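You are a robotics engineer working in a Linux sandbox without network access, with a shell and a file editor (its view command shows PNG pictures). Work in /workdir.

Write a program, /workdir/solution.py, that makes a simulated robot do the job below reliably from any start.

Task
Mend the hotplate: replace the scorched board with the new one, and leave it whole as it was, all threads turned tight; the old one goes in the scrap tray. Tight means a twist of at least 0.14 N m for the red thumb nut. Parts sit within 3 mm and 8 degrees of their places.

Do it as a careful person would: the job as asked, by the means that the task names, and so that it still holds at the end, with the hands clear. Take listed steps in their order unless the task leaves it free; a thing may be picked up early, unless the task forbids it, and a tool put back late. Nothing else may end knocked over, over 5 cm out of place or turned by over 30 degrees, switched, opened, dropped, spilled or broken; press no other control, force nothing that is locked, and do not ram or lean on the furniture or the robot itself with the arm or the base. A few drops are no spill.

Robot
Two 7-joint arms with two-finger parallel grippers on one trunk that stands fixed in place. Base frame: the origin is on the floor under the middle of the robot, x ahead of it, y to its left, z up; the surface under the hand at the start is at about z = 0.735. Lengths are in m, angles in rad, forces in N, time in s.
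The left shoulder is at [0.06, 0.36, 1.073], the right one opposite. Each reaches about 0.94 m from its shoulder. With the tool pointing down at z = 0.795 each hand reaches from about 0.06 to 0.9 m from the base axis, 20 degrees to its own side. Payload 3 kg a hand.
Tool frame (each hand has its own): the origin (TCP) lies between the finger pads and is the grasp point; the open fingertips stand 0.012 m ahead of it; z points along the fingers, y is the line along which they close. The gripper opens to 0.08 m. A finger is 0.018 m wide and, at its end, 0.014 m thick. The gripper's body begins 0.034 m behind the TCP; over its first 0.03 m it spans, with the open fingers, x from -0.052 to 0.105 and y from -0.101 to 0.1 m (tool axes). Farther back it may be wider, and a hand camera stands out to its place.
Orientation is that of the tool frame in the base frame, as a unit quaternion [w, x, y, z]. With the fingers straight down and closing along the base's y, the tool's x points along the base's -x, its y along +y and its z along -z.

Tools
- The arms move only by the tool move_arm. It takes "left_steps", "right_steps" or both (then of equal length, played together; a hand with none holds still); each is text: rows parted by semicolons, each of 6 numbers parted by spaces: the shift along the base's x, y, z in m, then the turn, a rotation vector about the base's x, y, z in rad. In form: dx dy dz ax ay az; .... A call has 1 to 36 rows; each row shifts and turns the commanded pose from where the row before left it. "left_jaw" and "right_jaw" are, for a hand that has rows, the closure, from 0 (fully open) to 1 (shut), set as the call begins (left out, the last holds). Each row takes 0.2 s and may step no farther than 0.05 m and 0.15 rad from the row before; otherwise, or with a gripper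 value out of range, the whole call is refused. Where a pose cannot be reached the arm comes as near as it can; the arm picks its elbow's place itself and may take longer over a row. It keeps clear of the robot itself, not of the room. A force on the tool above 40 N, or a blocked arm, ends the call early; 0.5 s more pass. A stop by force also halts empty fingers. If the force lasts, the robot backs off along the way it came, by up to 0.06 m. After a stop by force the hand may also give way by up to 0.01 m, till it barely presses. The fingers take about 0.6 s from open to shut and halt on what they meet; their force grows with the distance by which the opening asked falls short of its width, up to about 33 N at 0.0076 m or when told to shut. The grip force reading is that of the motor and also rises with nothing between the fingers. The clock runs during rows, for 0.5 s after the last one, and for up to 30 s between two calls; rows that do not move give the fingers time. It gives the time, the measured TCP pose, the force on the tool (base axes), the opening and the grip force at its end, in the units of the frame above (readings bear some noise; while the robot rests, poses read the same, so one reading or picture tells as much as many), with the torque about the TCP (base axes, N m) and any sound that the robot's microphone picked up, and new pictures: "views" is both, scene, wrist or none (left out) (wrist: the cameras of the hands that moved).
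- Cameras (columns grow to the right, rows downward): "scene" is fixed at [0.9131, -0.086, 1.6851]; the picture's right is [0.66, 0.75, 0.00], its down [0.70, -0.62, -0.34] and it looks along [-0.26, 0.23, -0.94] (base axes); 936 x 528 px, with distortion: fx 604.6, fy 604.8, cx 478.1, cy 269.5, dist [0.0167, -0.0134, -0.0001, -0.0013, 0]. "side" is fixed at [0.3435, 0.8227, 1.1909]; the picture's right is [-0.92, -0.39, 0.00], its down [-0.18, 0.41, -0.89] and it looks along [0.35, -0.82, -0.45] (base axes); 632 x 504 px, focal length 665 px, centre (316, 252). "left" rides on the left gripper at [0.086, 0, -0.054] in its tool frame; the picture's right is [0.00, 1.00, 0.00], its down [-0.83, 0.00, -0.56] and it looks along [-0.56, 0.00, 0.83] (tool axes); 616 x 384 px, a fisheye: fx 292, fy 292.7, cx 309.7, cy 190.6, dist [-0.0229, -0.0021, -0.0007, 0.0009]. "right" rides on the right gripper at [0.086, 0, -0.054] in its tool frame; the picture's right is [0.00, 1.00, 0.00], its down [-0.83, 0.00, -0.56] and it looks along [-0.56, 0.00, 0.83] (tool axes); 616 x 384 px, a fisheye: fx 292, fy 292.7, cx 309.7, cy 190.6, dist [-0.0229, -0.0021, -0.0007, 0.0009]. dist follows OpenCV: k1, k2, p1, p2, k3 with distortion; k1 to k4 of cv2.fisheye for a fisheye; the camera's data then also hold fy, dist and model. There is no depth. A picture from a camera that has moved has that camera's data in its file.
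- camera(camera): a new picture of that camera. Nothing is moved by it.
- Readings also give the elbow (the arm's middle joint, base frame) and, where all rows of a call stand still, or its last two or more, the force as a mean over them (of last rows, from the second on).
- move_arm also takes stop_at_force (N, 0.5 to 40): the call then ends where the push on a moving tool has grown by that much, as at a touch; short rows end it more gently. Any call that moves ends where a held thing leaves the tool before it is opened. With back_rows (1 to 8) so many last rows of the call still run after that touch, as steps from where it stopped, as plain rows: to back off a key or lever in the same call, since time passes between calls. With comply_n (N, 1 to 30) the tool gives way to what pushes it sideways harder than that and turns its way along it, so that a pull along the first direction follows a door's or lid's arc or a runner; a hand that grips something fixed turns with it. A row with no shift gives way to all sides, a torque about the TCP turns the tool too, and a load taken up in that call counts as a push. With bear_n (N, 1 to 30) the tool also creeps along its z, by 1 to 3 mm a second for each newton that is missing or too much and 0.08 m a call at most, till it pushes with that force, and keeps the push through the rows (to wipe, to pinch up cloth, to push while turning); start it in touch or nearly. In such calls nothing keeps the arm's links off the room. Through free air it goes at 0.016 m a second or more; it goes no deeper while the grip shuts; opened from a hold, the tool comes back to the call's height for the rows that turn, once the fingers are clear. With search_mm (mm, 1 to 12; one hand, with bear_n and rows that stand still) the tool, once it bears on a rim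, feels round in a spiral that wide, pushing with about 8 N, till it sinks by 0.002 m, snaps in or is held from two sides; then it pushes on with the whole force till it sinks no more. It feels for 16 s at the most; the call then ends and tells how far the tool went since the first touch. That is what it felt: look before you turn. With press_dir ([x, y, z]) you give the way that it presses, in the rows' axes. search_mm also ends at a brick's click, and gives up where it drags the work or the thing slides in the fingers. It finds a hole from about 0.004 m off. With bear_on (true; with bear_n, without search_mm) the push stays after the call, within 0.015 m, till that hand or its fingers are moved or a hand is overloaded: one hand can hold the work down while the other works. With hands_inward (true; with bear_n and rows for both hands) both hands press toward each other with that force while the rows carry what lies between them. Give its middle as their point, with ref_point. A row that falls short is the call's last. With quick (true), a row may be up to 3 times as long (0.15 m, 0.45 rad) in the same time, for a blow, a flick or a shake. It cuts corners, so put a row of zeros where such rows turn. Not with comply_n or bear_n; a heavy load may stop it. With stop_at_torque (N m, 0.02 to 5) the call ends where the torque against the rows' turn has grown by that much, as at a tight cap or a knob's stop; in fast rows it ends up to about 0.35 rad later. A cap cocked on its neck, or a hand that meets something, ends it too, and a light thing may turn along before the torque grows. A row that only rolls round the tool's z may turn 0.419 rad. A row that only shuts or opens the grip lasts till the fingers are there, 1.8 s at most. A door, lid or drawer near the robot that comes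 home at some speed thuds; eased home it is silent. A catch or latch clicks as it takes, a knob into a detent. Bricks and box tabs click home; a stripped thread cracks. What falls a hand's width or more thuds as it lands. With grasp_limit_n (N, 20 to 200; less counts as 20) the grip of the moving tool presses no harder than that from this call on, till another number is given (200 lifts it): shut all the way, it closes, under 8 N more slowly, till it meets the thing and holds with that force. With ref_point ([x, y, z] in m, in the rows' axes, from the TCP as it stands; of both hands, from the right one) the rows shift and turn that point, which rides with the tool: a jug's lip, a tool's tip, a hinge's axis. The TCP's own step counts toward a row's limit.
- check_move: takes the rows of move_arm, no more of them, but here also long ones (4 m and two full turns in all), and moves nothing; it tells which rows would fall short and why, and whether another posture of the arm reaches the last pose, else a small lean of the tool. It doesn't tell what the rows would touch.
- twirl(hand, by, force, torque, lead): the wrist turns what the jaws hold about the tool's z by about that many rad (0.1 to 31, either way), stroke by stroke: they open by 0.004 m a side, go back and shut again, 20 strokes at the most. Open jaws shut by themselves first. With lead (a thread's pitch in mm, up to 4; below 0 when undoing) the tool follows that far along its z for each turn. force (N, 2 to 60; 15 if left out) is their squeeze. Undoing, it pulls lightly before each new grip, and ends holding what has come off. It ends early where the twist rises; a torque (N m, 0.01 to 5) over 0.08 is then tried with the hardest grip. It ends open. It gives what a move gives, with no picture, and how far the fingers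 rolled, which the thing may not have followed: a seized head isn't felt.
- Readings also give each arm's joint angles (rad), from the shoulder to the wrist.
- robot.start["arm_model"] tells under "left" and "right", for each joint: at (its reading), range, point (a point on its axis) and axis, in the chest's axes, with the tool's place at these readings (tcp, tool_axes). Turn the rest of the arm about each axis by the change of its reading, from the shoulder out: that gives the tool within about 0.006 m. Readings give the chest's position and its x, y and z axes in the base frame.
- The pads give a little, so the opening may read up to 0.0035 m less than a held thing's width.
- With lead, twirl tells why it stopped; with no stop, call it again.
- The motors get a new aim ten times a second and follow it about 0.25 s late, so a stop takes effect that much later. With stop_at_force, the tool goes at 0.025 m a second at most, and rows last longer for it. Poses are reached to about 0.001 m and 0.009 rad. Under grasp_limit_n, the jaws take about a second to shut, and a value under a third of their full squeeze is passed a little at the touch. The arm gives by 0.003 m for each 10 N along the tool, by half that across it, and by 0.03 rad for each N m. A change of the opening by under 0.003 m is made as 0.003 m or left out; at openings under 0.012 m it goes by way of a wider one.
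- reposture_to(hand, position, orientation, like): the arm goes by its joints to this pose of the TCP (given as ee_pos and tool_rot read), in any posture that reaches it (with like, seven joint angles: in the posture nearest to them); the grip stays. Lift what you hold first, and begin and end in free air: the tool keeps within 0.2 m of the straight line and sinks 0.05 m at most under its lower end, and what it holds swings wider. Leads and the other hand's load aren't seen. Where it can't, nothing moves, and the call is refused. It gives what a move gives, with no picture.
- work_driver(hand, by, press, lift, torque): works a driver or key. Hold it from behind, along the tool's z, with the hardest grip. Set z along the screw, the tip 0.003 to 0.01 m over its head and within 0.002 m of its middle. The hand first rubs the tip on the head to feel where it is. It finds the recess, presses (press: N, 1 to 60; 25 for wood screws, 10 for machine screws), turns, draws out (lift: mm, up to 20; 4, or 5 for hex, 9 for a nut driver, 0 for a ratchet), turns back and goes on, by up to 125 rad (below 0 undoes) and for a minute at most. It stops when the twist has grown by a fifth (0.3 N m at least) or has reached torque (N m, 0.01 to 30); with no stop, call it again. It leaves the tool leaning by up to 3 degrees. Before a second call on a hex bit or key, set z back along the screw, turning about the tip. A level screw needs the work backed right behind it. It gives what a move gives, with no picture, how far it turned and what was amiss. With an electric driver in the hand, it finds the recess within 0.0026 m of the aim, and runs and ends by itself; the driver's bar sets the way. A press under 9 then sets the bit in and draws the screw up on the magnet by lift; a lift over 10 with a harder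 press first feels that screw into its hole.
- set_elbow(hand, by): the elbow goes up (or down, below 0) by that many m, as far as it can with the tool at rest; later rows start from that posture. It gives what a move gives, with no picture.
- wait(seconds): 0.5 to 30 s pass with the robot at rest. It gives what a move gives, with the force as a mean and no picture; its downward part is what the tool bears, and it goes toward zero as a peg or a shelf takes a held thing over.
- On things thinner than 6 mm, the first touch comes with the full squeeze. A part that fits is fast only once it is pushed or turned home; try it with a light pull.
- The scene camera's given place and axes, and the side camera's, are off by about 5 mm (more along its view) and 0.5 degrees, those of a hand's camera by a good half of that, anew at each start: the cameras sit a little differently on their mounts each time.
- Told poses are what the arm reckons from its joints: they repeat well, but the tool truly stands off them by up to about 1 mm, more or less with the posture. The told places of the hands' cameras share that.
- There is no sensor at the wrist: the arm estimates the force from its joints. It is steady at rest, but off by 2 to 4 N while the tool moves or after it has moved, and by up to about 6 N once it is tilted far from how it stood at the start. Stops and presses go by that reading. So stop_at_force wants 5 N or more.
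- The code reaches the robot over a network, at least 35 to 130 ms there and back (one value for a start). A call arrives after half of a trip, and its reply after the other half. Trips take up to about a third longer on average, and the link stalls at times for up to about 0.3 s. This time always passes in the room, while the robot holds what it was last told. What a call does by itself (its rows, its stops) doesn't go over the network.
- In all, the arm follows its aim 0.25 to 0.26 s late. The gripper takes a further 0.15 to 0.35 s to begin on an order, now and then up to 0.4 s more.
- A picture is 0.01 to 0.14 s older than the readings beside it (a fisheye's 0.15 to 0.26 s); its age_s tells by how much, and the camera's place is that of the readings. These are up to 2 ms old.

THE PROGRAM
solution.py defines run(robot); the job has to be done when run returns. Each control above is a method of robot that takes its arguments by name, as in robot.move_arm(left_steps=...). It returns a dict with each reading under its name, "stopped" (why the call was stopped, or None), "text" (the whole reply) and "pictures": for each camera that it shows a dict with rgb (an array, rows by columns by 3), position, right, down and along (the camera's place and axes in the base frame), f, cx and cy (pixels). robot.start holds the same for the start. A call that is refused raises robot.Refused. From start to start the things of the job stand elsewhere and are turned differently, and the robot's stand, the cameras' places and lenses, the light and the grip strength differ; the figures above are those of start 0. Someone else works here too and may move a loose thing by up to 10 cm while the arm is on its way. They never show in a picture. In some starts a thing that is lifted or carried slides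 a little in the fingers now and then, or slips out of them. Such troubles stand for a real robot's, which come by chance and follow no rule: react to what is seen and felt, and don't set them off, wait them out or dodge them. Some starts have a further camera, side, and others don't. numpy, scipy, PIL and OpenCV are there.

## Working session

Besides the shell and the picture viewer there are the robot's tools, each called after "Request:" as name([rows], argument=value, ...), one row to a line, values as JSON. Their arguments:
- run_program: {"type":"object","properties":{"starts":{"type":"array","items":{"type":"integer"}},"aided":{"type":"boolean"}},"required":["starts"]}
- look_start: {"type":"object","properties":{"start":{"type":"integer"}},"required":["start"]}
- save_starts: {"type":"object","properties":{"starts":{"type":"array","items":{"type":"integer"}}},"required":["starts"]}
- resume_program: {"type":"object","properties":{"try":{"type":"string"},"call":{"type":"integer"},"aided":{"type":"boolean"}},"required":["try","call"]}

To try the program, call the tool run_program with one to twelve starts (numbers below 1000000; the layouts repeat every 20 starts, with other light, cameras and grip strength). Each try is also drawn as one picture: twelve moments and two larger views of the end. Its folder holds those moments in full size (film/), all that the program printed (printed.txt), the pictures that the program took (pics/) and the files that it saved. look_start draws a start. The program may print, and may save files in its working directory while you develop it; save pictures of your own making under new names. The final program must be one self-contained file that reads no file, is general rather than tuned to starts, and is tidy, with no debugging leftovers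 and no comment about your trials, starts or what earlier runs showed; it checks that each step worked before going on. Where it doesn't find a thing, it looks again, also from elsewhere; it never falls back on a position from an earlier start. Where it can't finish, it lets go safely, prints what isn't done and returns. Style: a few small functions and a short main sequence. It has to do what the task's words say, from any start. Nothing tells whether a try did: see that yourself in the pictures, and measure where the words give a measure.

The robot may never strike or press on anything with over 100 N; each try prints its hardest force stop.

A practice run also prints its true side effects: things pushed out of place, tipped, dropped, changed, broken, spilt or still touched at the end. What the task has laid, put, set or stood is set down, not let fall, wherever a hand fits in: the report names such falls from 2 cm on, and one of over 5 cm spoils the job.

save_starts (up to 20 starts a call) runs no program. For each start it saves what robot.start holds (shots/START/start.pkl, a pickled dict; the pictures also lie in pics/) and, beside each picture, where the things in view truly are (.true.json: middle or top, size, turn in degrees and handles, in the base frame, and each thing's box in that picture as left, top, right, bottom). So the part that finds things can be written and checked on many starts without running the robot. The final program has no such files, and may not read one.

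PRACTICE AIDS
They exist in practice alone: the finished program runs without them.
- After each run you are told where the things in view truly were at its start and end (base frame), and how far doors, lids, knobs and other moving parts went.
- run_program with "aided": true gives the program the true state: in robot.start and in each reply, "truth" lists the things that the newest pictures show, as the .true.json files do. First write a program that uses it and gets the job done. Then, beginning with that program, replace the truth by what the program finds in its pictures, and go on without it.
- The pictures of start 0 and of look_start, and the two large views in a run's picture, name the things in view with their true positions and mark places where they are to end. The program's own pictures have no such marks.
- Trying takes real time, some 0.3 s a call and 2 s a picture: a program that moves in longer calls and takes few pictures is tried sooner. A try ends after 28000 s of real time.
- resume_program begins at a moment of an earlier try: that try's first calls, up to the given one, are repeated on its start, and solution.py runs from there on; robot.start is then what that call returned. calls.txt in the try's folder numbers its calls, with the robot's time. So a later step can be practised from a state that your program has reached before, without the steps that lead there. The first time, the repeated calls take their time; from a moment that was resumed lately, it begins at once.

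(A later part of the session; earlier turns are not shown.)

```bash
cd /workdir && ls && ls runs dev && cat motion.py && cat solution.py
```

```text
__pycache__
dev
lib0.py
motion.py
pics
runs
shots
solution.py
start0
dev:
a.png
b.png
cal.py
crop.py
geo.py
mont.py
rect.py

runs:
002_start1
003_start1
004_start1
005_start1
005_start21
006_start1
007_start1
008_start1
010_start16
import time

import cv2
import numpy as np
from scipy.spatial.transform import Rotation

SHOULDER = {"left": np.array([0.06, 0.36]), "right": np.array([0.06, -0.36])}


def rot(vector):
    return Rotation.from_rotvec(vector).as_matrix()


def about_z(yaw):
    return rot([0.0, 0.0, yaw])


def wrap(angle, period=2 * np.pi):
    return (angle + period / 2) % period - period / 2


def tool_axes(yaw, pitch=0.0):
    return about_z(yaw) @ rot([0.0, pitch, 0.0]) @ np.diag([-1.0, 1.0, -1.0])


class Hand:
    def __init__(self, robot, side):
        self.robot, self.side, self.reply = robot, side, robot.start
        self.aim, self.pitch = self.position, 0.0
        self.yaw = np.arctan2(-self.axes[0, 1], self.axes[1, 1])

    def read(self, name):
        return self.reply[f"{self.side}_{name}"]

    @property
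    def position(self):
        return np.array(self.read("ee_pos"))

    @property
    def axes(self):
        return Rotation.from_quat(np.roll(self.read("tool_rot"), -1)).as_matrix()

    def play(self, rows, width=None, **options):
        rows = np.array(rows, float)
        options[f"{self.side}_steps"] = ";".join(" ".join(f"{v:.6f}" for v in row) for row in rows)
        if width is not None:
            options[f"{self.side}_jaw"] = float(np.clip(1 - width / 0.08, 0, 1))
        self.reply = self.robot.move_arm(**options)
        self.aim = self.aim + rows[:, :3].sum(0)
        miss = self.position - self.aim
        self.aim = self.aim + np.where(np.abs(miss) > 0.0015, 1.0, 0.25) * miss

    def go(self, position, yaw=None, pitch=0.0, step=0.04, width=None, **options):
        yaw = self.yaw if yaw is None else yaw
        shift, turn = np.asarray(position) - self.aim, yaw - self.yaw
        if pitch == self.pitch == 0:
            count = int(np.ceil(max(np.linalg.norm(shift) / step, abs(turn) / 0.4, 1)))
            turns = [[0, 0, turn / count]] * count
            if abs(turn) / count > 0.14:
                options["quick"] = True
        else:
            count = int(np.ceil(max(np.linalg.norm(shift) / step, np.hypot(turn, pitch - self.pitch) / 0.14, 1)))
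            path = [tool_axes(*pair) for pair in np.linspace((self.yaw, self.pitch), (yaw, pitch), count + 1)]
            turns = [Rotation.from_matrix(b @ a.T).as_rotvec() for a, b in zip(path, path[1:])]
        self.play([[*shift / count, *each] for each in turns], width, **options)
        self.yaw, self.pitch = yaw, pitch
import sys,time,pickle; sys.path.insert(0,'/workdir')
from motion import *
from lib0 import truth
NAMES=('hotplate','new board','scrap tray','heat sensor')
def run(robot):
    log=open('log.txt','w'); sys.stdout=log; t0=time.time()
    Lh,Rh=Hand(robot,'left'),Hand(robot,'right'); known={}
    def brief(tag,A=Lh):
        l=A.reply; print(tag,l['time'],'p',A.position,'err',np.round((A.position-A.aim)*1e3,1),'F',A.read('wrist_force'),'op',A.read('opening'),str(l['stopped'])[:60],l.get('heard',''))
    def snap(tag,A=Lh,cam=None):
        time.sleep(0.25); cam=cam or A.side; r=robot.camera(camera=cam)
        pickle.dump(dict(pic=r['pictures'][cam],p=A.position,R=A.axes,aim=A.aim,truth=r['truth'],opening=A.read('opening')),open(f'{tag}.pkl','wb'))
        for n in NAMES:
            for t in truth(r,n):
                if n==held[0]: print('   held',tag,n,np.round(A.axes.T@(np.array(t['centre'])-A.position)*1e3),round(t['yaw']-np.degrees(A.yaw))%360,t['tilt'],A.read('opening'))
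                elif n in known and np.linalg.norm(np.subtract(t['centre'],known[n]['centre']))>0.004: print('   MOVED',tag,n,known[n]['centre'],known[n]['yaw'],'->',t['centre'],t['yaw'],t['tilt'])
                known[n]=t
    held=[None]
    for n in NAMES:
        for t in truth(robot.start,n): known[n]=t
    Rh.go([0.40,-0.45,1.0]); brief('parked',Rh)
    H=np.array(known['hotplate']['centre'][:2]); yaw=np.radians(known['hotplate']['yaw']+90)
    C=np.array([min(H[0],0.74),H[1]+0.28])
    for i,(off,z,y,pitch) in enumerate([((0.02,-0.03),0.96,0,0),((0,0),0.87,1.5,0),((0.03,0.06),0.85,0.4,0),((0,0),0.88,-0.5,0.35),((0,-0.01),0.87,-1.6,0)]):
        Lh.go([*(C+off),z],y,pitch); brief(f'cal{i}'); snap(f'cal{i}')
    snap('scene',cam='scene')
    s=np.array(known['heat sensor']['centre'][:2])
    Lh.go([*s,0.88],-1.57); snap('s0'); s=np.array(known['heat sensor']['centre'][:2]); Lh.go([*s,0.83],width=0.045); snap('s1'); s=np.array(known['heat sensor']['centre'][:2]); Lh.go([*s,0.803]); Lh.play([np.zeros(6)],0); held[0]='heat sensor'; snap('s2')
    for i in range(7):
        Lh.play([[0,0,0.001,0,0,0],np.zeros(6),np.zeros(6)]); print('  pull',Lh.position[2],Lh.read('wrist_force')[2],Lh.reply.get('heard',''))
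        if 'heard' in Lh.reply: break
    Lh.go([*s,0.83]); brief('lifted'); snap('s3')
    if Lh.read('wrist_force')[2]>-4:
        spot=[H[0]-0.07,H[1]+0.18]
        Lh.go([*spot,0.83]); snap('s4'); Lh.go([*spot,0.765]); snap('s5'); Lh.go([*spot,0.742],stop_at_force=5); brief('set'); Lh.play([np.zeros(6)]*2,0.045); held[0]=None; known.pop('heat sensor'); Lh.go([*spot,0.79]); snap('s6')
    else:
        Lh.go([*s,0.803],step=0.005); Lh.play([np.zeros(6)]*2,0.045); held[0]=None
    for k in range(2):
        def site():
            b=known['new board']; by=np.radians(b['yaw']); c=np.array(b['centre'][:2])+about_z(by)[:2,:2]@[-0.02,-0.004]
            az=np.arctan2(*(c-SHOULDER['left'])[::-1]); return c,az-0.8+wrap(by+np.pi-az+0.8)
        Lh.go([*Lh.aim[:2],0.85]); c,y=site(); Lh.go([*c,0.85],y); snap(f'b{k}0'); c,y=site(); Lh.go([*c,0.80],y,width=0.045); snap(f'b{k}1'); c,y=site(); Lh.go([*c,0.80],y)
        Lh.go([*c,0.758]); Lh.play([np.zeros(6)],0); held[0]='new board'; brief('board'); snap(f'b{k}2')
        Lh.go([*c,0.83]); snap(f'b{k}3'); Lh.go([c[0]-0.03,c[1]+0.06,0.83],y+0.5*np.sign(-0.8-y)); snap(f'b{k}4'); Lh.go([*c,0.79],y); snap(f'b{k}5')
        Lh.go([*c,0.77]); Lh.go([*c,0.75],stop_at_force=5); brief('set'); Lh.play([np.zeros(6)]*2,0.045); held[0]=None; Lh.go([*c,0.80]); snap(f'b{k}6')
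    print('real',time.time()-t0); log.flush()
```

```bash
cd /workdir && cat dev/geo.py dev/cal.py dev/rect.py dev/mont.py lib0.py
```

```text
import numpy as np, cv2, pickle, json
def project(pic,P):
    P=np.asarray(P,float); d=P-pic['position']
    x,y,z=d@pic['right'],d@pic['down'],d@pic['along']
    k=pic.get('dist'); 
    if pic.get('model')=='fisheye':
        r=np.hypot(x,y)+1e-12; t=np.arctan2(r,z); s=t*(1+k[0]*t**2+k[1]*t**4+k[2]*t**6+k[3]*t**8)/r
        u,v=x*s,y*s
    else:
        u,v=x/z,y/z
        if k is not None:
            r2=u*u+v*v; g=1+k[0]*r2+k[1]*r2**2+k[4]*r2**3
            u,v=u*g+2*k[2]*u*v+k[3]*(r2+2*u*u),v*g+k[2]*(r2+2*v*v)+2*k[3]*u*v
    return np.stack([pic['f']*u+pic['cx'],pic.get('fy',pic['f'])*v+pic['cy']],-1)
def top(pic,x0,x1,y0,y1,z,res):
    X,Y=np.meshgrid(np.arange(x1,x0,-res),np.arange(y1,y0,-res),indexing='ij')
    uv=project(pic,np.stack([X,Y,0*X+z],-1)).astype(np.float32)
    return cv2.remap(pic['rgb'],uv[...,0],uv[...,1],cv2.INTER_CUBIC)
def start(s): return pickle.load(open(f'/workdir/shots/{s}/start.pkl','rb'))
def things(s):
    out={}
    import glob
    for f in sorted(glob.glob(f'/workdir/shots/{s}/pics/*.true.json')):
        T=json.load(open(f))['things']
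        for n in set(t['name'] for t in T):
            l=[t for t in T if t['name']==n]
            if len(l)>len(out.get(n,[])): out[n]=l
    return out
def grid(ims,cols,fn='/workdir/dev/a.png',rgb=True):
    ims=list(ims)
    H=max(i.shape[0] for i in ims); W=max(i.shape[1] for i in ims)
    ims=[cv2.copyMakeBorder(i if i.ndim==3 else cv2.cvtColor(i,8),0,H-i.shape[0],0,W-i.shape[1],0) for i in ims]
    while len(ims)%cols: ims.append(np.zeros_like(ims[0]))
    g=np.vstack([np.hstack(ims[i:i+cols]) for i in range(0,len(ims),cols)])
    cv2.imwrite(fn,g[:,:,::-1] if rgb else g)
import glob
def LP(run,t): return pickle.load(open(glob.glob(f'/workdir/runs/{run}*')[0]+f'/{t}.pkl','rb'))
def L(run,t): return LP(run,t)['pic']
def around(pic,P,h,size=400,gain=1):
    u=project(pic,P); M=np.array([[size/2/h,0,size/2-u[0]*size/2/h],[0,size/2/h,size/2-u[1]*size/2/h]])
    im=cv2.warpAffine(pic['rgb'],M,(size,size),flags=cv2.INTER_CUBIC)
    return (255*(im/255.)**(1/gain)).astype(np.uint8)
from geo import *
from scipy.optimize import least_squares
from scipy.spatial.transform import Rotation as Rot
def axes(pic): return np.array([pic['right'],pic['down'],pic['along']]).T
def fixed(pic,x):
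    A=axes(pic); u,_,v=np.linalg.svd(A); A=u@v
    B=A@Rot.from_rotvec(x[3:6]).as_matrix(); q=dict(pic)
    q['position']=pic['position']+A@x[:3]; q['right'],q['down'],q['along']=B.T; return q
def rays(pic,uv):
    uv=np.asarray(uv,float); x=(uv[...,0]-pic['cx'])/pic['f']; y=(uv[...,1]-pic['cy'])/pic['fy']; k=pic['dist']
    rd=np.hypot(x,y)+1e-12; t=rd.copy()
    for _ in range(6): t=rd/(1+k[0]*t**2+k[1]*t**4+k[2]*t**6+k[3]*t**8)
    return np.stack([x/rd*np.sin(t),y/rd*np.sin(t),np.cos(t)],-1)@axes(pic).T
def onplane(pic,uv,z):
    d=rays(pic,uv); return pic['position']+d*((z-pic['position'][2])/d[...,2])[...,None]
BOX=[((0.597,0.086),0.115,0.15,0.03),((0.603,0.334),0.05,0.065,0.02),((0.74,0.27),0.075,0.075,0.01)]
def tracks(a,b,c,half,res=0.0008,z=0.735):
    g=[];m=[]
    X,Y=np.meshgrid(np.arange(-half,half,res)+c[0],np.arange(-half,half,res)+c[1]); P=np.stack([X,Y,0*X+z],-1)
    for p in (a,b):
        uv=project(p,P).astype(np.float32)
        im=cv2.remap(cv2.cvtColor(p['rgb'],cv2.COLOR_RGB2GRAY),uv[...,0],uv[...,1],cv2.INTER_CUBIC).astype(np.float32)
        im=np.log(im+20); im=cv2.GaussianBlur(im,(0,0),1.2); im-=cv2.GaussianBlur(im,(0,0),25)
        g.append(np.clip(128+im*110,0,255).astype(np.uint8))
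        d=P-p['position']; m.append((uv[...,1]>12)&(uv[...,1]<255)&(np.abs(uv[...,0]-308)<250)&(np.linalg.norm(d,axis=-1)<-2.4*d[...,2])&(X>0.475))
        for C,hx,hy,h in BOX:
            for t in (0,0.5,1):
                Q=P-d*(t*h/-d[...,2])[...,None]
                m[-1]&=~((np.abs(Q[...,0]-C[0])<hx)&(np.abs(Q[...,1]-C[1])<hy))
    pts=cv2.goodFeaturesToTrack(g[0],200,0.03,8,mask=(m[0]&m[1]).astype(np.uint8),blockSize=7)
    if pts is None: return np.zeros((0,2)),np.zeros((0,2))
    q,st,e=cv2.calcOpticalFlowPyrLK(g[0],g[1],pts,None,winSize=(19,19),maxLevel=2)
    bk,_,_=cv2.calcOpticalFlowPyrLK(g[1],g[0],q,None,winSize=(19,19),maxLevel=2)
    ok=(st[:,0]>0)&(e[:,0]<14)&(np.linalg.norm(bk-pts,axis=2)[:,0]<0.3)
    f=lambda u:np.c_[u[ok,0]*res+c-half,np.full(ok.sum(),z)]
    return project(a,f(pts)),project(b,f(q))
def calibrate(pics,verbose=True,zs=0.002,intr=False):
    x=np.zeros(7+5*intr)
    def fx(p,x):
        q=fixed(p,x)
        if intr: q['f']+=x[7]; q['fy']+=x[8]; q['cx']+=x[9]; q['cy']+=x[10]; q['dist']=q['dist']+[x[11]*.01,0,0,0]
        return q
    for it in range(2):
        F=[fx(p,x) for p in pics]; M=[]
        for i in range(len(pics)):
            for j in range(i):
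                c=(onplane(F[i],[308,130],0.735)+onplane(F[j],[308,130],0.735))[:2]/2
                ua,ub=tracks(F[i],F[j],c,0.22,z=0.735+x[6])
                if len(ua)>5: M.append((i,j,ua,ub))
        def res(x):
            F=[fx(p,x) for p in pics]
            return np.concatenate([(onplane(F[i],ua,0.735+x[6])-onplane(F[j],ub,0.735+x[6]))[:,:2].ravel()/0.0004 for i,j,ua,ub in M]+[[x[6]/zs]])
        for fs in ((5,1) if it==0 else (1,)): s=least_squares(res,x,loss='cauchy',f_scale=fs,x_scale=np.r_[[1e-3]*7,[1]*5*intr]); x=s.x
        if verbose: print(len(M),len(s.fun)//2,'med mm %.3f'%(np.median(np.abs(s.fun))*0.4),np.round(x[:7]*1000,2),np.round(x[7:],2))
    return x
if __name__=='__main__':
    calibrate([L('002',t) for t in ['v0','v1','v2','v3','v4','nb0']])
    P=[L('007',t) for t in ['n0','n1','n2','n3','e1','e3','e4','e5','e6','e7','heat sensor_t','air duct_t','heating coil_t']]
    calibrate(P); calibrate(P,intr=True)
from cal import *
X1=np.array([1.4,2.2,3.55,-0.5,2.6,-2.5])*1e-3
def Rz(a): return Rot.from_rotvec([0,0,a]).as_matrix()
def rect(run,t,c,yaw,z,hx,hy,res,gain=1,off=(0,0),tick=0.01):
    pic=fixed(L(run,t),X1)
    X,Y=np.meshgrid(np.arange(-hx,hx,res)+off[0],np.arange(hy,-hy,-res)+off[1])
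    P=np.stack([X,Y,0*X],-1)@Rz(np.radians(yaw)).T+[c[0],c[1],z]
    uv=project(pic,P).astype(np.float32); im=cv2.remap(pic['rgb'],uv[...,0],uv[...,1],cv2.INTER_CUBIC)
    im=(255*(im/255.)**(1/gain)).astype(np.uint8)
    for a in np.arange(-0.2,0.2,tick):
        for b in np.arange(-0.2,0.2,tick):
            u=int(round((a-off[0]+hx)/res)); v=int(round((hy+off[1]-b)/res))
            cv2.circle(im,(u,v),2 if abs(a)+abs(b)<1e-6 else 1,(0,255,255) if abs(a)>1e-6 and abs(b)>1e-6 else (255,0,255),-1)
    cv2.putText(im,f'{t} z={z}',(3,14),0,0.5,(255,255,0),1)
    return im
if __name__=='__main__':
    r=0.0002
    grid([rect('007','n3',(0.603,0.334),-106,0.7366,0.06,0.035,r),rect('007','n0',(0.603,0.334),-106,0.755,0.06,0.035,r),
      rect('007','b0',(0.546,0.061),-96,0.7446,0.06,0.035,r,1.3),rect('007','d0',(0.546,0.061),-96,0.7665,0.06,0.035,r,1.3),
      rect('007','e2',(0.546,0.061),-96,0.743,0.06,0.035,r,1.8),rect('007','n1',(0.603,0.334),-106,0.751,0.06,0.035,r)],2)
import pickle,cv2,numpy as np,sys
# usage: mont.py run cols crop(l,t,r,b|-) scale tags...
run,cols,crop,sc=sys.argv[1],int(sys.argv[2]),sys.argv[3],float(sys.argv[4])
import glob
run=glob.glob(f'/workdir/runs/{run}*')[0]
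ims=[]
for t in sys.argv[5:]:
    if t.endswith('.png'): im=cv2.imread(f'{run}/{t}')
    else: im=pickle.load(open(f'{run}/{t}.pkl','rb'))['pic']['rgb'][:,:,::-1]
    if crop!='-':
        l,tp,r,b=map(int,crop.split(',')); im=im[tp:b,l:r]
    im=cv2.resize(im,None,fx=sc,fy=sc,interpolation=cv2.INTER_CUBIC if sc>=1 else cv2.INTER_AREA)
    cv2.putText(im,t,(3,14),0,0.5,(0,255,255),1); ims.append(im)
H=max(i.shape[0] for i in ims); W=max(i.shape[1] for i in ims)
ims=[cv2.copyMakeBorder(i,0,H-i.shape[0],0,W-i.shape[1],0) for i in ims]
while len(ims)%cols: ims.append(np.zeros_like(ims[0]))
cv2.imwrite('/workdir/dev/a.png',np.vstack([np.hstack(ims[i:i+cols]) for i in range(0,len(ims),cols)]))
import numpy as np, cv2, pickle, json
from scipy.spatial.transform import Rotation as Rot
def Rz(a): return Rot.from_rotvec([0,0,a]).as_matrix()
DOWN=np.diag([-1.,1,-1])
def down(yaw,pitch=0): return Rz(yaw)@Rot.from_rotvec([0,pitch,0]).as_matrix()@DOWN
def qR(q): return Rot.from_quat([q[1],q[2],q[3],q[0]]).as_matrix()
class Arm:
    def __init__(s,robot,side):
        s.r=robot; s.side=side; s.last=robot.start; s.n=0
    @property
    def p(s): return np.array(s.last[s.side+'_ee_pos'])
    @property
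    def R(s): return qR(s.last[s.side+'_tool_rot'])
    def brief(s,tag=''):
        l=s.last; k=s.side
        print(tag,'t',l['time'],'p',l[k+'_ee_pos'],'yaw %.1f'%np.degrees(np.arctan2(-s.R[1,0],-s.R[0,0])),'F',l[k+'_wrist_force'],'M',l[k+'_moment'],'op',l[k+'_opening'],'g',l[k+'_grip_force'],'q7',l[k+'_joint angles'][6],'|',str(l['stopped'])[:90], '|', [x for x in l['text'].split('\n') if not x.startswith(('left_','right_','time','chest','stopped','left joints','right joints'))])
    def rows(s,p,R,step=0.04,n=1):
        d=np.array(p)-s.p; w=Rot.from_matrix(R@s.R.T).as_rotvec()
        n=int(max(n,np.ceil(np.linalg.norm(d)/step),np.ceil(np.linalg.norm(w)/0.14)))
        return [np.r_[d,w]/n]*n
    def play(s,rows,jaw=None,**kw):
        kw[s.side+'_steps']=';'.join(' '.join('%.6f'%v for v in r) for r in rows)
        if jaw is not None: kw[s.side+'_jaw']=jaw
        s.last=s.r.move_arm(**kw); return s.last
    def go(s,p,R=None,step=0.04,**kw):
        rows=s.rows(p,s.R if R is None else R,step)
        while len(rows)>36: s.play(rows[:36],**kw); rows=rows[36:]
        return s.play(rows,**kw)
    def by(s,d,**kw): return s.go(s.p+np.array(d),**kw)
    def grip(s,width,n=1,**kw): return s.play([np.zeros(6)]*n,jaw=float(np.clip(1-width/0.08,0,1)),**kw)
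    def snap(s,tag,cam=None):
        cam=cam or s.side
        if cam==s.side: s.last=s.r.wait(seconds=0.5)
        r=s.r.camera(camera=cam)
        pic=r['pictures'][cam]
        pickle.dump(dict(pic=pic,p=s.p,R=s.R,truth=r.get('truth'),opening=s.last[s.side+'_opening']),open(f'{tag}.pkl','wb'))
        return r
def truth(r,name): 
    t=r['truth']
    if isinstance(t,dict): t=t['things']
    return [x for x in t if x['name']==name]
def show(r,*names):
    for n in names:
        for t in truth(r,n): print('   ',n,t['centre'],t['yaw'],t['tilt'],t['foot_top_z'])
def where(robot,name):
    r=robot.camera(camera='scene'); return truth(r,name)
def q7(A): return A.last[A.side+'_joint angles'][6]
def roll(A,ang,jaw=None,lead_rows=0,dz=0,**kw):
    n=int(np.ceil(abs(ang)/0.41))
    rows=[np.zeros(6)]*lead_rows+[np.array([0,0,dz/n,0,0,ang/n])]*n
    return A.play(rows,jaw=jaw,**kw)
```

Request:
run_program(starts=[2,3,4,5,6,13,15], aided=true)

```text
start 2: the program ran to its end; ended at 68 s after 72 calls; force stops 0; side effects: none; picture: runs/011_start2/film.png
truly, at the start (base frame, m): hotplate middle [0.675, 0.167, 0.766], turned -87.0 degrees; new board middle [0.65, 0.422, 0.745], turned -1.0 degrees; air duct middle [0.623, 0.155, 0.756], turned -87.0 degrees; heating coil middle [0.674, 0.186, 0.78], turned -87.0 degrees; heat sensor middle [0.673, 0.197, 0.796], turned -87.0 degrees; red thumb nut middle [0.677, 0.115, 0.784], turned -87.0 degrees; red thumb nut middle [0.742, 0.242, 0.784], turned -87.0 degrees; red thumb nut middle [0.6, 0.235, 0.784], turned -87.0 degrees; scorched board middle [0.628, 0.135, 0.753], turned -87.0 degrees; scrap top [0.684, -0.074, 0.739], turned -108.0 degrees; scrap tray middle [0.684, -0.074, 0.746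], turned -108.0 degrees; soldering gun plug middle [0.818, -0.024, 0.773], turned -99.0 degrees; timer knob middle [0.615, -0.376, 0.747], turned -90.0 degrees; power strip switch middle [0.85, -0.03, 0.765], turned to 12.0 degrees (shut -12.0, open 12.0)
truly, at the end (base frame, m): hotplate middle [0.675, 0.167, 0.766], turned -87.0 degrees; new board middle [0.65, 0.423, 0.745], turned -1.0 degrees; air duct middle [0.623, 0.155, 0.756], turned -87.0 degrees; heating coil middle [0.674, 0.186, 0.78], turned -87.0 degrees; heat sensor middle [0.605, 0.347, 0.741], turned -87.0 degrees; red thumb nut middle [0.677, 0.115, 0.784], turned -87.0 degrees; red thumb nut middle [0.742, 0.242, 0.784], turned -87.0 degrees; red thumb nut middle [0.6, 0.235, 0.784], turned -87.0 degrees; scorched board middle [0.628, 0.135, 0.753], turned -87.0 degrees; scrap top [0.684, -0.074, 0.739], turned -108.0 degrees; black box capacitor middle [0.585, 0.67, 0.751], turned -90.0 degrees; fuse carrier middle [0.65, 0.7, 0.747], turned -90.0 degrees; small transformer middle [0.715, 0.695, 0.751], turned -90.0 degrees; contact block middle [0.582, -0.445, 0.753], turned -90.0 degrees; switch cam middle [0.59, -0.508, 0.742], turned -90.0 degrees; key scrap board middle [0.925, 0.555, 0.746], turned -80.0 degrees
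truly, parts that move: power strip switch turns from -12 (shut) to 12 (open) degrees: 12 at the start, 12 to 12 on the way, 12 at the end

start 3: the program ran to its end; ended at 67 s after 72 calls; force stops 0; side effects: none; picture: runs/011_start3/film.png
truly, at the start (base frame, m): hotplate middle [0.655, 0.046, 0.766], turned -82.0 degrees; new board middle [0.634, 0.245, 0.745], turned -163.0 degrees; air duct middle [0.605, 0.028, 0.756], turned -82.0 degrees; heating coil middle [0.652, 0.064, 0.78], turned -82.0 degrees; heat sensor middle [0.65, 0.075, 0.796], turned -82.0 degrees; red thumb nut middle [0.662, -0.006, 0.784], turned -82.0 degrees; red thumb nut middle [0.715, 0.126, 0.784], turned -82.0 degrees; red thumb nut middle [0.574, 0.105, 0.784], turned -82.0 degrees; scorched board middle [0.612, 0.009, 0.753], turned -82.0 degrees; scrap top [0.618, -0.226, 0.739], turned -105.0 degrees; scrap tray middle [0.618, -0.226, 0.746], turned -105.0 degrees; black box capacitor middle [0.585, 0.57, 0.751], turned -90.0 degrees; fuse carrier middle [0.65, 0.6, 0.747], turned -90.0 degrees; small transformer middle [0.715, 0.595, 0.751], turned -90.0 degrees; key scrap board middle [0.925, 0.455, 0.746], turned -80.0 degrees; soldering gun plug middle [0.818, -0.124, 0.773], turned -99.0 degrees
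truly, at the end (base frame, m): hotplate middle [0.655, 0.046, 0.766], turned -82.0 degrees; new board middle [0.634, 0.246, 0.745], turned -163.0 degrees; air duct middle [0.605, 0.028, 0.756], turned -82.0 degrees; heating coil middle [0.652, 0.064, 0.78], turned -82.0 degrees; heat sensor middle [0.558, 0.226, 0.741], turned -76.0 degrees; red thumb nut middle [0.662, -0.006, 0.784], turned -81.0 degrees; red thumb nut middle [0.714, 0.126, 0.784], turned -81.0 degrees; red thumb nut middle [0.574, 0.105, 0.784], turned -81.0 degrees; scorched board middle [0.612, 0.009, 0.753], turned -82.0 degrees; scrap top [0.618, -0.226, 0.739], turned -105.0 degrees; contact block middle [0.582, -0.545, 0.753], turned -90.0 degrees; black box capacitor middle [0.585, 0.57, 0.751], turned -90.0 degrees; timer knob middle [0.615, -0.476, 0.747], turned -90.0 degrees; key scrap board middle [0.925, 0.455, 0.746], turned -80.0 degrees; fuse carrier middle [0.65, 0.6, 0.747], turned -90.0 degrees; small transformer middle [0.715, 0.595, 0.751], turned -90.0 degrees
truly, parts that move: power strip switch turns from -12 (shut) to 12 (open) degrees: 12 at the start, 12 to 12 on the way, 12 at the end

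start 4: the program ran to its end; ended at 69 s after 72 calls; force stops 0; side effects: none; picture: runs/011_start4/film.png
truly, at the start (base frame, m): hotplate middle [0.585, 0.212, 0.766], turned -88.0 degrees; new board middle [0.519, 0.451, 0.745], turned 115.0 degrees; air duct middle [0.534, 0.2, 0.756], turned -88.0 degrees; heating coil middle [0.585, 0.23, 0.78], turned -88.0 degrees; heat sensor middle [0.584, 0.242, 0.796], turned -88.0 degrees; red thumb nut middle [0.587, 0.16, 0.784], turned -88.0 degrees; red thumb nut middle [0.654, 0.285, 0.784], turned -88.0 degrees; red thumb nut middle [0.512, 0.281, 0.784], turned -88.0 degrees; scorched board middle [0.538, 0.18, 0.753], turned -88.0 degrees; scrap top [0.535, -0.062, 0.739], turned -58.0 degrees; scrap tray middle [0.535, -0.062, 0.746], turned -58.0 degrees; soldering gun plug middle [0.718, 0.026, 0.773], turned -99.0 degrees; power strip switch middle [0.75, 0.02, 0.765], turned to 12.0 degrees (shut -12.0, open 12.0); black box capacitor middle [0.485, 0.72, 0.751], turned -90.0 degrees; soldering gun cord middle [0.779, 0.029, 0.758]; timer knob middle [0.515, -0.326, 0.747], turned -90.0 degrees
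truly, at the end (base frame, m): hotplate middle [0.585, 0.212, 0.766], turned -88.0 degrees; new board middle [0.517, 0.451, 0.745], turned 115.0 degrees; air duct middle [0.534, 0.2, 0.756], turned -88.0 degrees; heating coil middle [0.585, 0.231, 0.78], turned -88.0 degrees; heat sensor middle [0.513, 0.382, 0.747], turned -14.0 degrees; red thumb nut middle [0.587, 0.16, 0.784], turned -88.0 degrees; red thumb nut middle [0.654, 0.285, 0.784], turned -88.0 degrees; red thumb nut middle [0.512, 0.281, 0.784], turned -88.0 degrees; scorched board middle [0.538, 0.18, 0.753], turned -88.0 degrees; scrap top [0.535, -0.062, 0.739], turned -58.0 degrees; contact block middle [0.482, -0.395, 0.753], turned -90.0 degrees; switch cam middle [0.49, -0.458, 0.742], turned -90.0 degrees; black box capacitor middle [0.485, 0.72, 0.751], turned -90.0 degrees; yellow gear middle [0.558, -0.458, 0.745], turned -90.0 degrees; timer knob middle [0.515, -0.326, 0.747], turned -90.0 degrees; blue gear middle [0.55, -0.388, 0.745], turned -90.0 degrees
truly, parts that move: power strip switch turns from -12 (shut) to 12 (open) degrees: 12 at the start, 12 to 12 on the way, 12 at the end

start 5: the program ran to its end; ended at 72 s after 72 calls; force stops 0; side effects: none; picture: runs/011_start5/film.png
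truly, at the start (base frame, m): hotplate middle [0.674, 0.166, 0.766], turned -87.0 degrees; new board middle [0.646, 0.372, 0.745], turned -179.0 degrees; air duct middle [0.623, 0.153, 0.756], turned -87.0 degrees; heating coil middle [0.673, 0.185, 0.78], turned -87.0 degrees; heat sensor middle [0.673, 0.196, 0.796], turned -87.0 degrees; red thumb nut middle [0.678, 0.114, 0.784], turned -87.0 degrees; red thumb nut middle [0.741, 0.241, 0.784], turned -87.0 degrees; red thumb nut middle [0.599, 0.233, 0.784], turned -87.0 degrees; scorched board middle [0.628, 0.133, 0.753], turned -87.0 degrees; scrap top [0.619, -0.131, 0.739], turned -93.0 degrees; scrap tray middle [0.619, -0.131, 0.746], turned -93.0 degrees; soldering gun plug middle [0.768, -0.075, 0.773], turned -99.0 degrees; power strip switch middle [0.799, -0.08, 0.765], turned to 12.0 degrees (shut -12.0, open 12.0); soldering gun cord middle [0.829, -0.071, 0.758]; black box capacitor middle [0.535, 0.62, 0.751], turned -90.0 degrees; power strip middle [0.847, -0.087, 0.748], turned -99.0 degrees
truly, at the end (base frame, m): hotplate middle [0.675, 0.166, 0.766], turned -87.0 degrees; new board middle [0.647, 0.371, 0.745], turned -180.0 degrees; air duct middle [0.624, 0.153, 0.756], turned -87.0 degrees; heating coil middle [0.674, 0.185, 0.78], turned -87.0 degrees; heat sensor middle [0.604, 0.346, 0.743], turned -87.0 degrees; red thumb nut middle [0.678, 0.114, 0.784], turned -87.0 degrees; red thumb nut middle [0.742, 0.241, 0.784], turned -87.0 degrees; red thumb nut middle [0.6, 0.233, 0.784], turned -87.0 degrees; scorched board middle [0.629, 0.133, 0.753], turned -87.0 degrees; scrap top [0.619, -0.131, 0.739], turned -93.0 degrees; key scrap board middle [0.875, 0.505, 0.746],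 turned -80.0 degrees; small transformer middle [0.665, 0.645, 0.751], turned -90.0 degrees; yellow scrap board middle [0.898, 0.528, 0.758], turned -58.0 degrees; black box capacitor middle [0.535, 0.62, 0.751], turned -90.0 degrees; contact block middle [0.532, -0.495, 0.753], turned -90.0 degrees; fuse carrier middle [0.6, 0.65, 0.747], turned -90.0 degrees
truly, parts that move: power strip switch turns from -12 (shut) to 12 (open) degrees: 12 at the start, 12 to 12 on the way, 12 at the end

start 6: the program ran to its end; ended at 64 s after 72 calls; force stops 0; side effects: none; picture: runs/011_start6/film.png
truly, at the start (base frame, m): hotplate middle [0.636, 0.13, 0.766], turned -89.0 degrees; new board middle [0.59, 0.438, 0.745], turned 42.0 degrees; air duct middle [0.584, 0.119, 0.756], turned -89.0 degrees; heating coil middle [0.636, 0.148, 0.78], turned -89.0 degrees; heat sensor middle [0.635, 0.16, 0.796], turned -89.0 degrees; red thumb nut middle [0.637, 0.078, 0.784], turned -89.0 degrees; red thumb nut middle [0.705, 0.202, 0.784], turned -89.0 degrees; red thumb nut middle [0.563, 0.199, 0.784], turned -89.0 degrees; scorched board middle [0.589, 0.099, 0.753], turned -89.0 degrees; scrap top [0.688, -0.162, 0.739], turned -78.0 degrees; scrap tray middle [0.688, -0.162, 0.746], turned -78.0 degrees; soldering gun plug middle [0.818, -0.024, 0.773], turned -99.0 degrees; power strip switch middle [0.85, -0.03, 0.765], turned to 12.0 degrees (shut -12.0, open 12.0); soldering gun cord middle [0.879, -0.021, 0.758]; power strip middle [0.897, -0.037, 0.748], turned -99.0 degrees; timer knob middle [0.615, -0.376, 0.747], turned -90.0 degrees
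truly, at the end (base frame, m): hotplate middle [0.636, 0.13, 0.766], turned -89.0 degrees; new board middle [0.59, 0.438, 0.745], turned 42.0 degrees; air duct middle [0.584, 0.119, 0.756], turned -89.0 degrees; heating coil middle [0.635, 0.149, 0.78], turned -89.0 degrees; heat sensor middle [0.566, 0.31, 0.741], turned -89.0 degrees; red thumb nut middle [0.637, 0.078, 0.784], turned -89.0 degrees; red thumb nut middle [0.705, 0.203, 0.784], turned -89.0 degrees; red thumb nut middle [0.563, 0.199, 0.784], turned -89.0 degrees; scorched board middle [0.589, 0.099, 0.753], turned -89.0 degrees; scrap top [0.688, -0.162, 0.739], turned -78.0 degrees; contact block middle [0.582, -0.445, 0.753], turned -90.0 degrees; small transformer middle [0.715, 0.695, 0.751], turned -90.0 degrees; switch cam middle [0.59, -0.508, 0.742], turned -90.0 degrees; timer knob middle [0.615, -0.376, 0.747], turned -90.0 degrees; blue gear middle [0.65, -0.438, 0.745], turned -90.0 degrees; yellow gear middle [0.658, -0.508, 0.745], turned -90.0 degrees
truly, parts that move: power strip switch turns from -12 (shut) to 12 (open) degrees: 12 at the start, 12 to 12 on the way, 12 at the end

start 13: the program ran to its end; ended at 67 s after 71 calls; force stops 0; side effects: none; picture: runs/011_start13/film.png
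truly, at the start (base frame, m): hotplate middle [0.702, -0.016, 0.766], turned -95.0 degrees; new board middle [0.766, 0.256, 0.745], turned 59.0 degrees; air duct middle [0.649, -0.021, 0.756], turned -95.0 degrees; heating coil middle [0.703, 0.003, 0.78], turned -95.0 degrees; heat sensor middle [0.704, 0.014, 0.796], turned -95.0 degrees; red thumb nut middle [0.697, -0.068, 0.784], turned -95.0 degrees; red thumb nut middle [0.779, 0.049, 0.784], turned -95.0 degrees; red thumb nut middle [0.637, 0.061, 0.784], turned -95.0 degrees; scorched board middle [0.651, -0.041, 0.753], turned -95.0 degrees; scrap top [0.713, -0.296, 0.739], turned -121.0 degrees; scrap tray middle [0.713, -0.296, 0.746], turned -121.0 degrees; black box capacitor middle [0.635, 0.52, 0.751], turned -90.0 degrees; timer knob middle [0.665, -0.526, 0.747], turned -90.0 degrees; soldering gun plug middle [0.868, -0.174, 0.773], turned -99.0 degrees; white gear middle [0.745, -0.525, 0.745], turned -90.0 degrees; fuse carrier middle [0.7, 0.55, 0.747], turned -90.0 degrees
truly, at the end (base frame, m): hotplate middle [0.702, -0.016, 0.766], turned -95.0 degrees; new board middle [0.767, 0.256, 0.745], turned 59.0 degrees; air duct middle [0.649, -0.021, 0.756], turned -95.0 degrees; heating coil middle [0.703, 0.003, 0.78], turned -95.0 degrees; heat sensor middle [0.632, 0.164, 0.741], turned -95.0 degrees; red thumb nut middle [0.697, -0.067, 0.784], turned -95.0 degrees; red thumb nut middle [0.779, 0.049, 0.784], turned -95.0 degrees; red thumb nut middle [0.637, 0.061, 0.784], turned -95.0 degrees; scorched board middle [0.651, -0.041, 0.753], turned -95.0 degrees; scrap top [0.713, -0.296, 0.739], turned -121.0 degrees; key scrap board middle [0.975, 0.405, 0.746], turned -80.0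 degrees; yellow scrap board middle [0.998, 0.428, 0.758], turned -58.0 degrees; small transformer middle [0.765, 0.545, 0.751], turned -90.0 degrees; black box capacitor middle [0.635, 0.52, 0.751], turned -90.0 degrees; green carrier bag middle [0.958, 0.487, 0.762]; fuse carrier middle [0.7, 0.55, 0.747], turned -90.0 degrees
truly, parts that move: power strip switch turns from -12 (shut) to 12 (open) degrees: 12 at the start, 12 to 12 on the way, 12 at the end

start 15: the program ran to its end; ended at 64 s after 71 calls; force stops 0; side effects: none; picture: runs/011_start15/film.png
truly, at the start (base frame, m): hotplate middle [0.775, 0.182, 0.766], turned -79.0 degrees; new board middle [0.82, 0.439, 0.745], turned 9.0 degrees; air duct middle [0.726, 0.162, 0.756], turned -79.0 degrees; heating coil middle [0.772, 0.2, 0.78], turned -79.0 degrees; heat sensor middle [0.77, 0.211, 0.796], turned -79.0 degrees; red thumb nut middle [0.785, 0.131, 0.784], turned -79.0 degrees; red thumb nut middle [0.831, 0.265, 0.784], turned -79.0 degrees; red thumb nut middle [0.692, 0.238, 0.784], turned -79.0 degrees; scorched board middle [0.734, 0.143, 0.753], turned -79.0 degrees; scrap top [0.749, -0.125, 0.739], turned -107.0 degrees; scrap tray middle [0.749, -0.125, 0.746], turned -107.0 degrees; timer knob middle [0.715, -0.376, 0.747], turned -90.0 degrees; black box capacitor middle [0.685, 0.67, 0.751], turned -90.0 degrees; soldering gun plug middle [0.918, -0.024, 0.773], turned -99.0 degrees; white gear middle [0.795, -0.375, 0.745], turned -90.0 degrees; contact block middle [0.682, -0.445, 0.753], turned -90.0 degrees
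truly, at the end (base frame, m): hotplate middle [0.776, 0.182, 0.766], turned -79.0 degrees; new board middle [0.82, 0.439, 0.745], turned 9.0 degrees; air duct middle [0.726, 0.162, 0.756], turned -79.0 degrees; heating coil middle [0.772, 0.2, 0.78], turned -79.0 degrees; heat sensor middle [0.705, 0.363, 0.741], turned -79.0 degrees; red thumb nut middle [0.786, 0.131, 0.784], turned -79.0 degrees; red thumb nut middle [0.832, 0.265, 0.784], turned -79.0 degrees; red thumb nut middle [0.692, 0.238, 0.784], turned -79.0 degrees; scorched board middle [0.734, 0.143, 0.753], turned -79.0 degrees; scrap top [0.749, -0.125, 0.739], turned -107.0 degrees; key scrap board middle [1.025, 0.555, 0.746], turned -80.0 degrees; small transformer middle [0.815, 0.695, 0.751], turned -90.0 degrees; black box capacitor middle [0.685, 0.67, 0.751], turned -90.0 degrees; fuse carrier middle [0.75, 0.7, 0.747], turned -90.0 degrees; yellow scrap board middle [1.048, 0.578, 0.758], turned -58.0 degrees; green carrier bag middle [1.008, 0.637, 0.762]
truly, parts that move: power strip switch turns from -12 (shut) to 12 (open) degrees: 12 at the start, 12 to 12 on the way, 12 at the end
```

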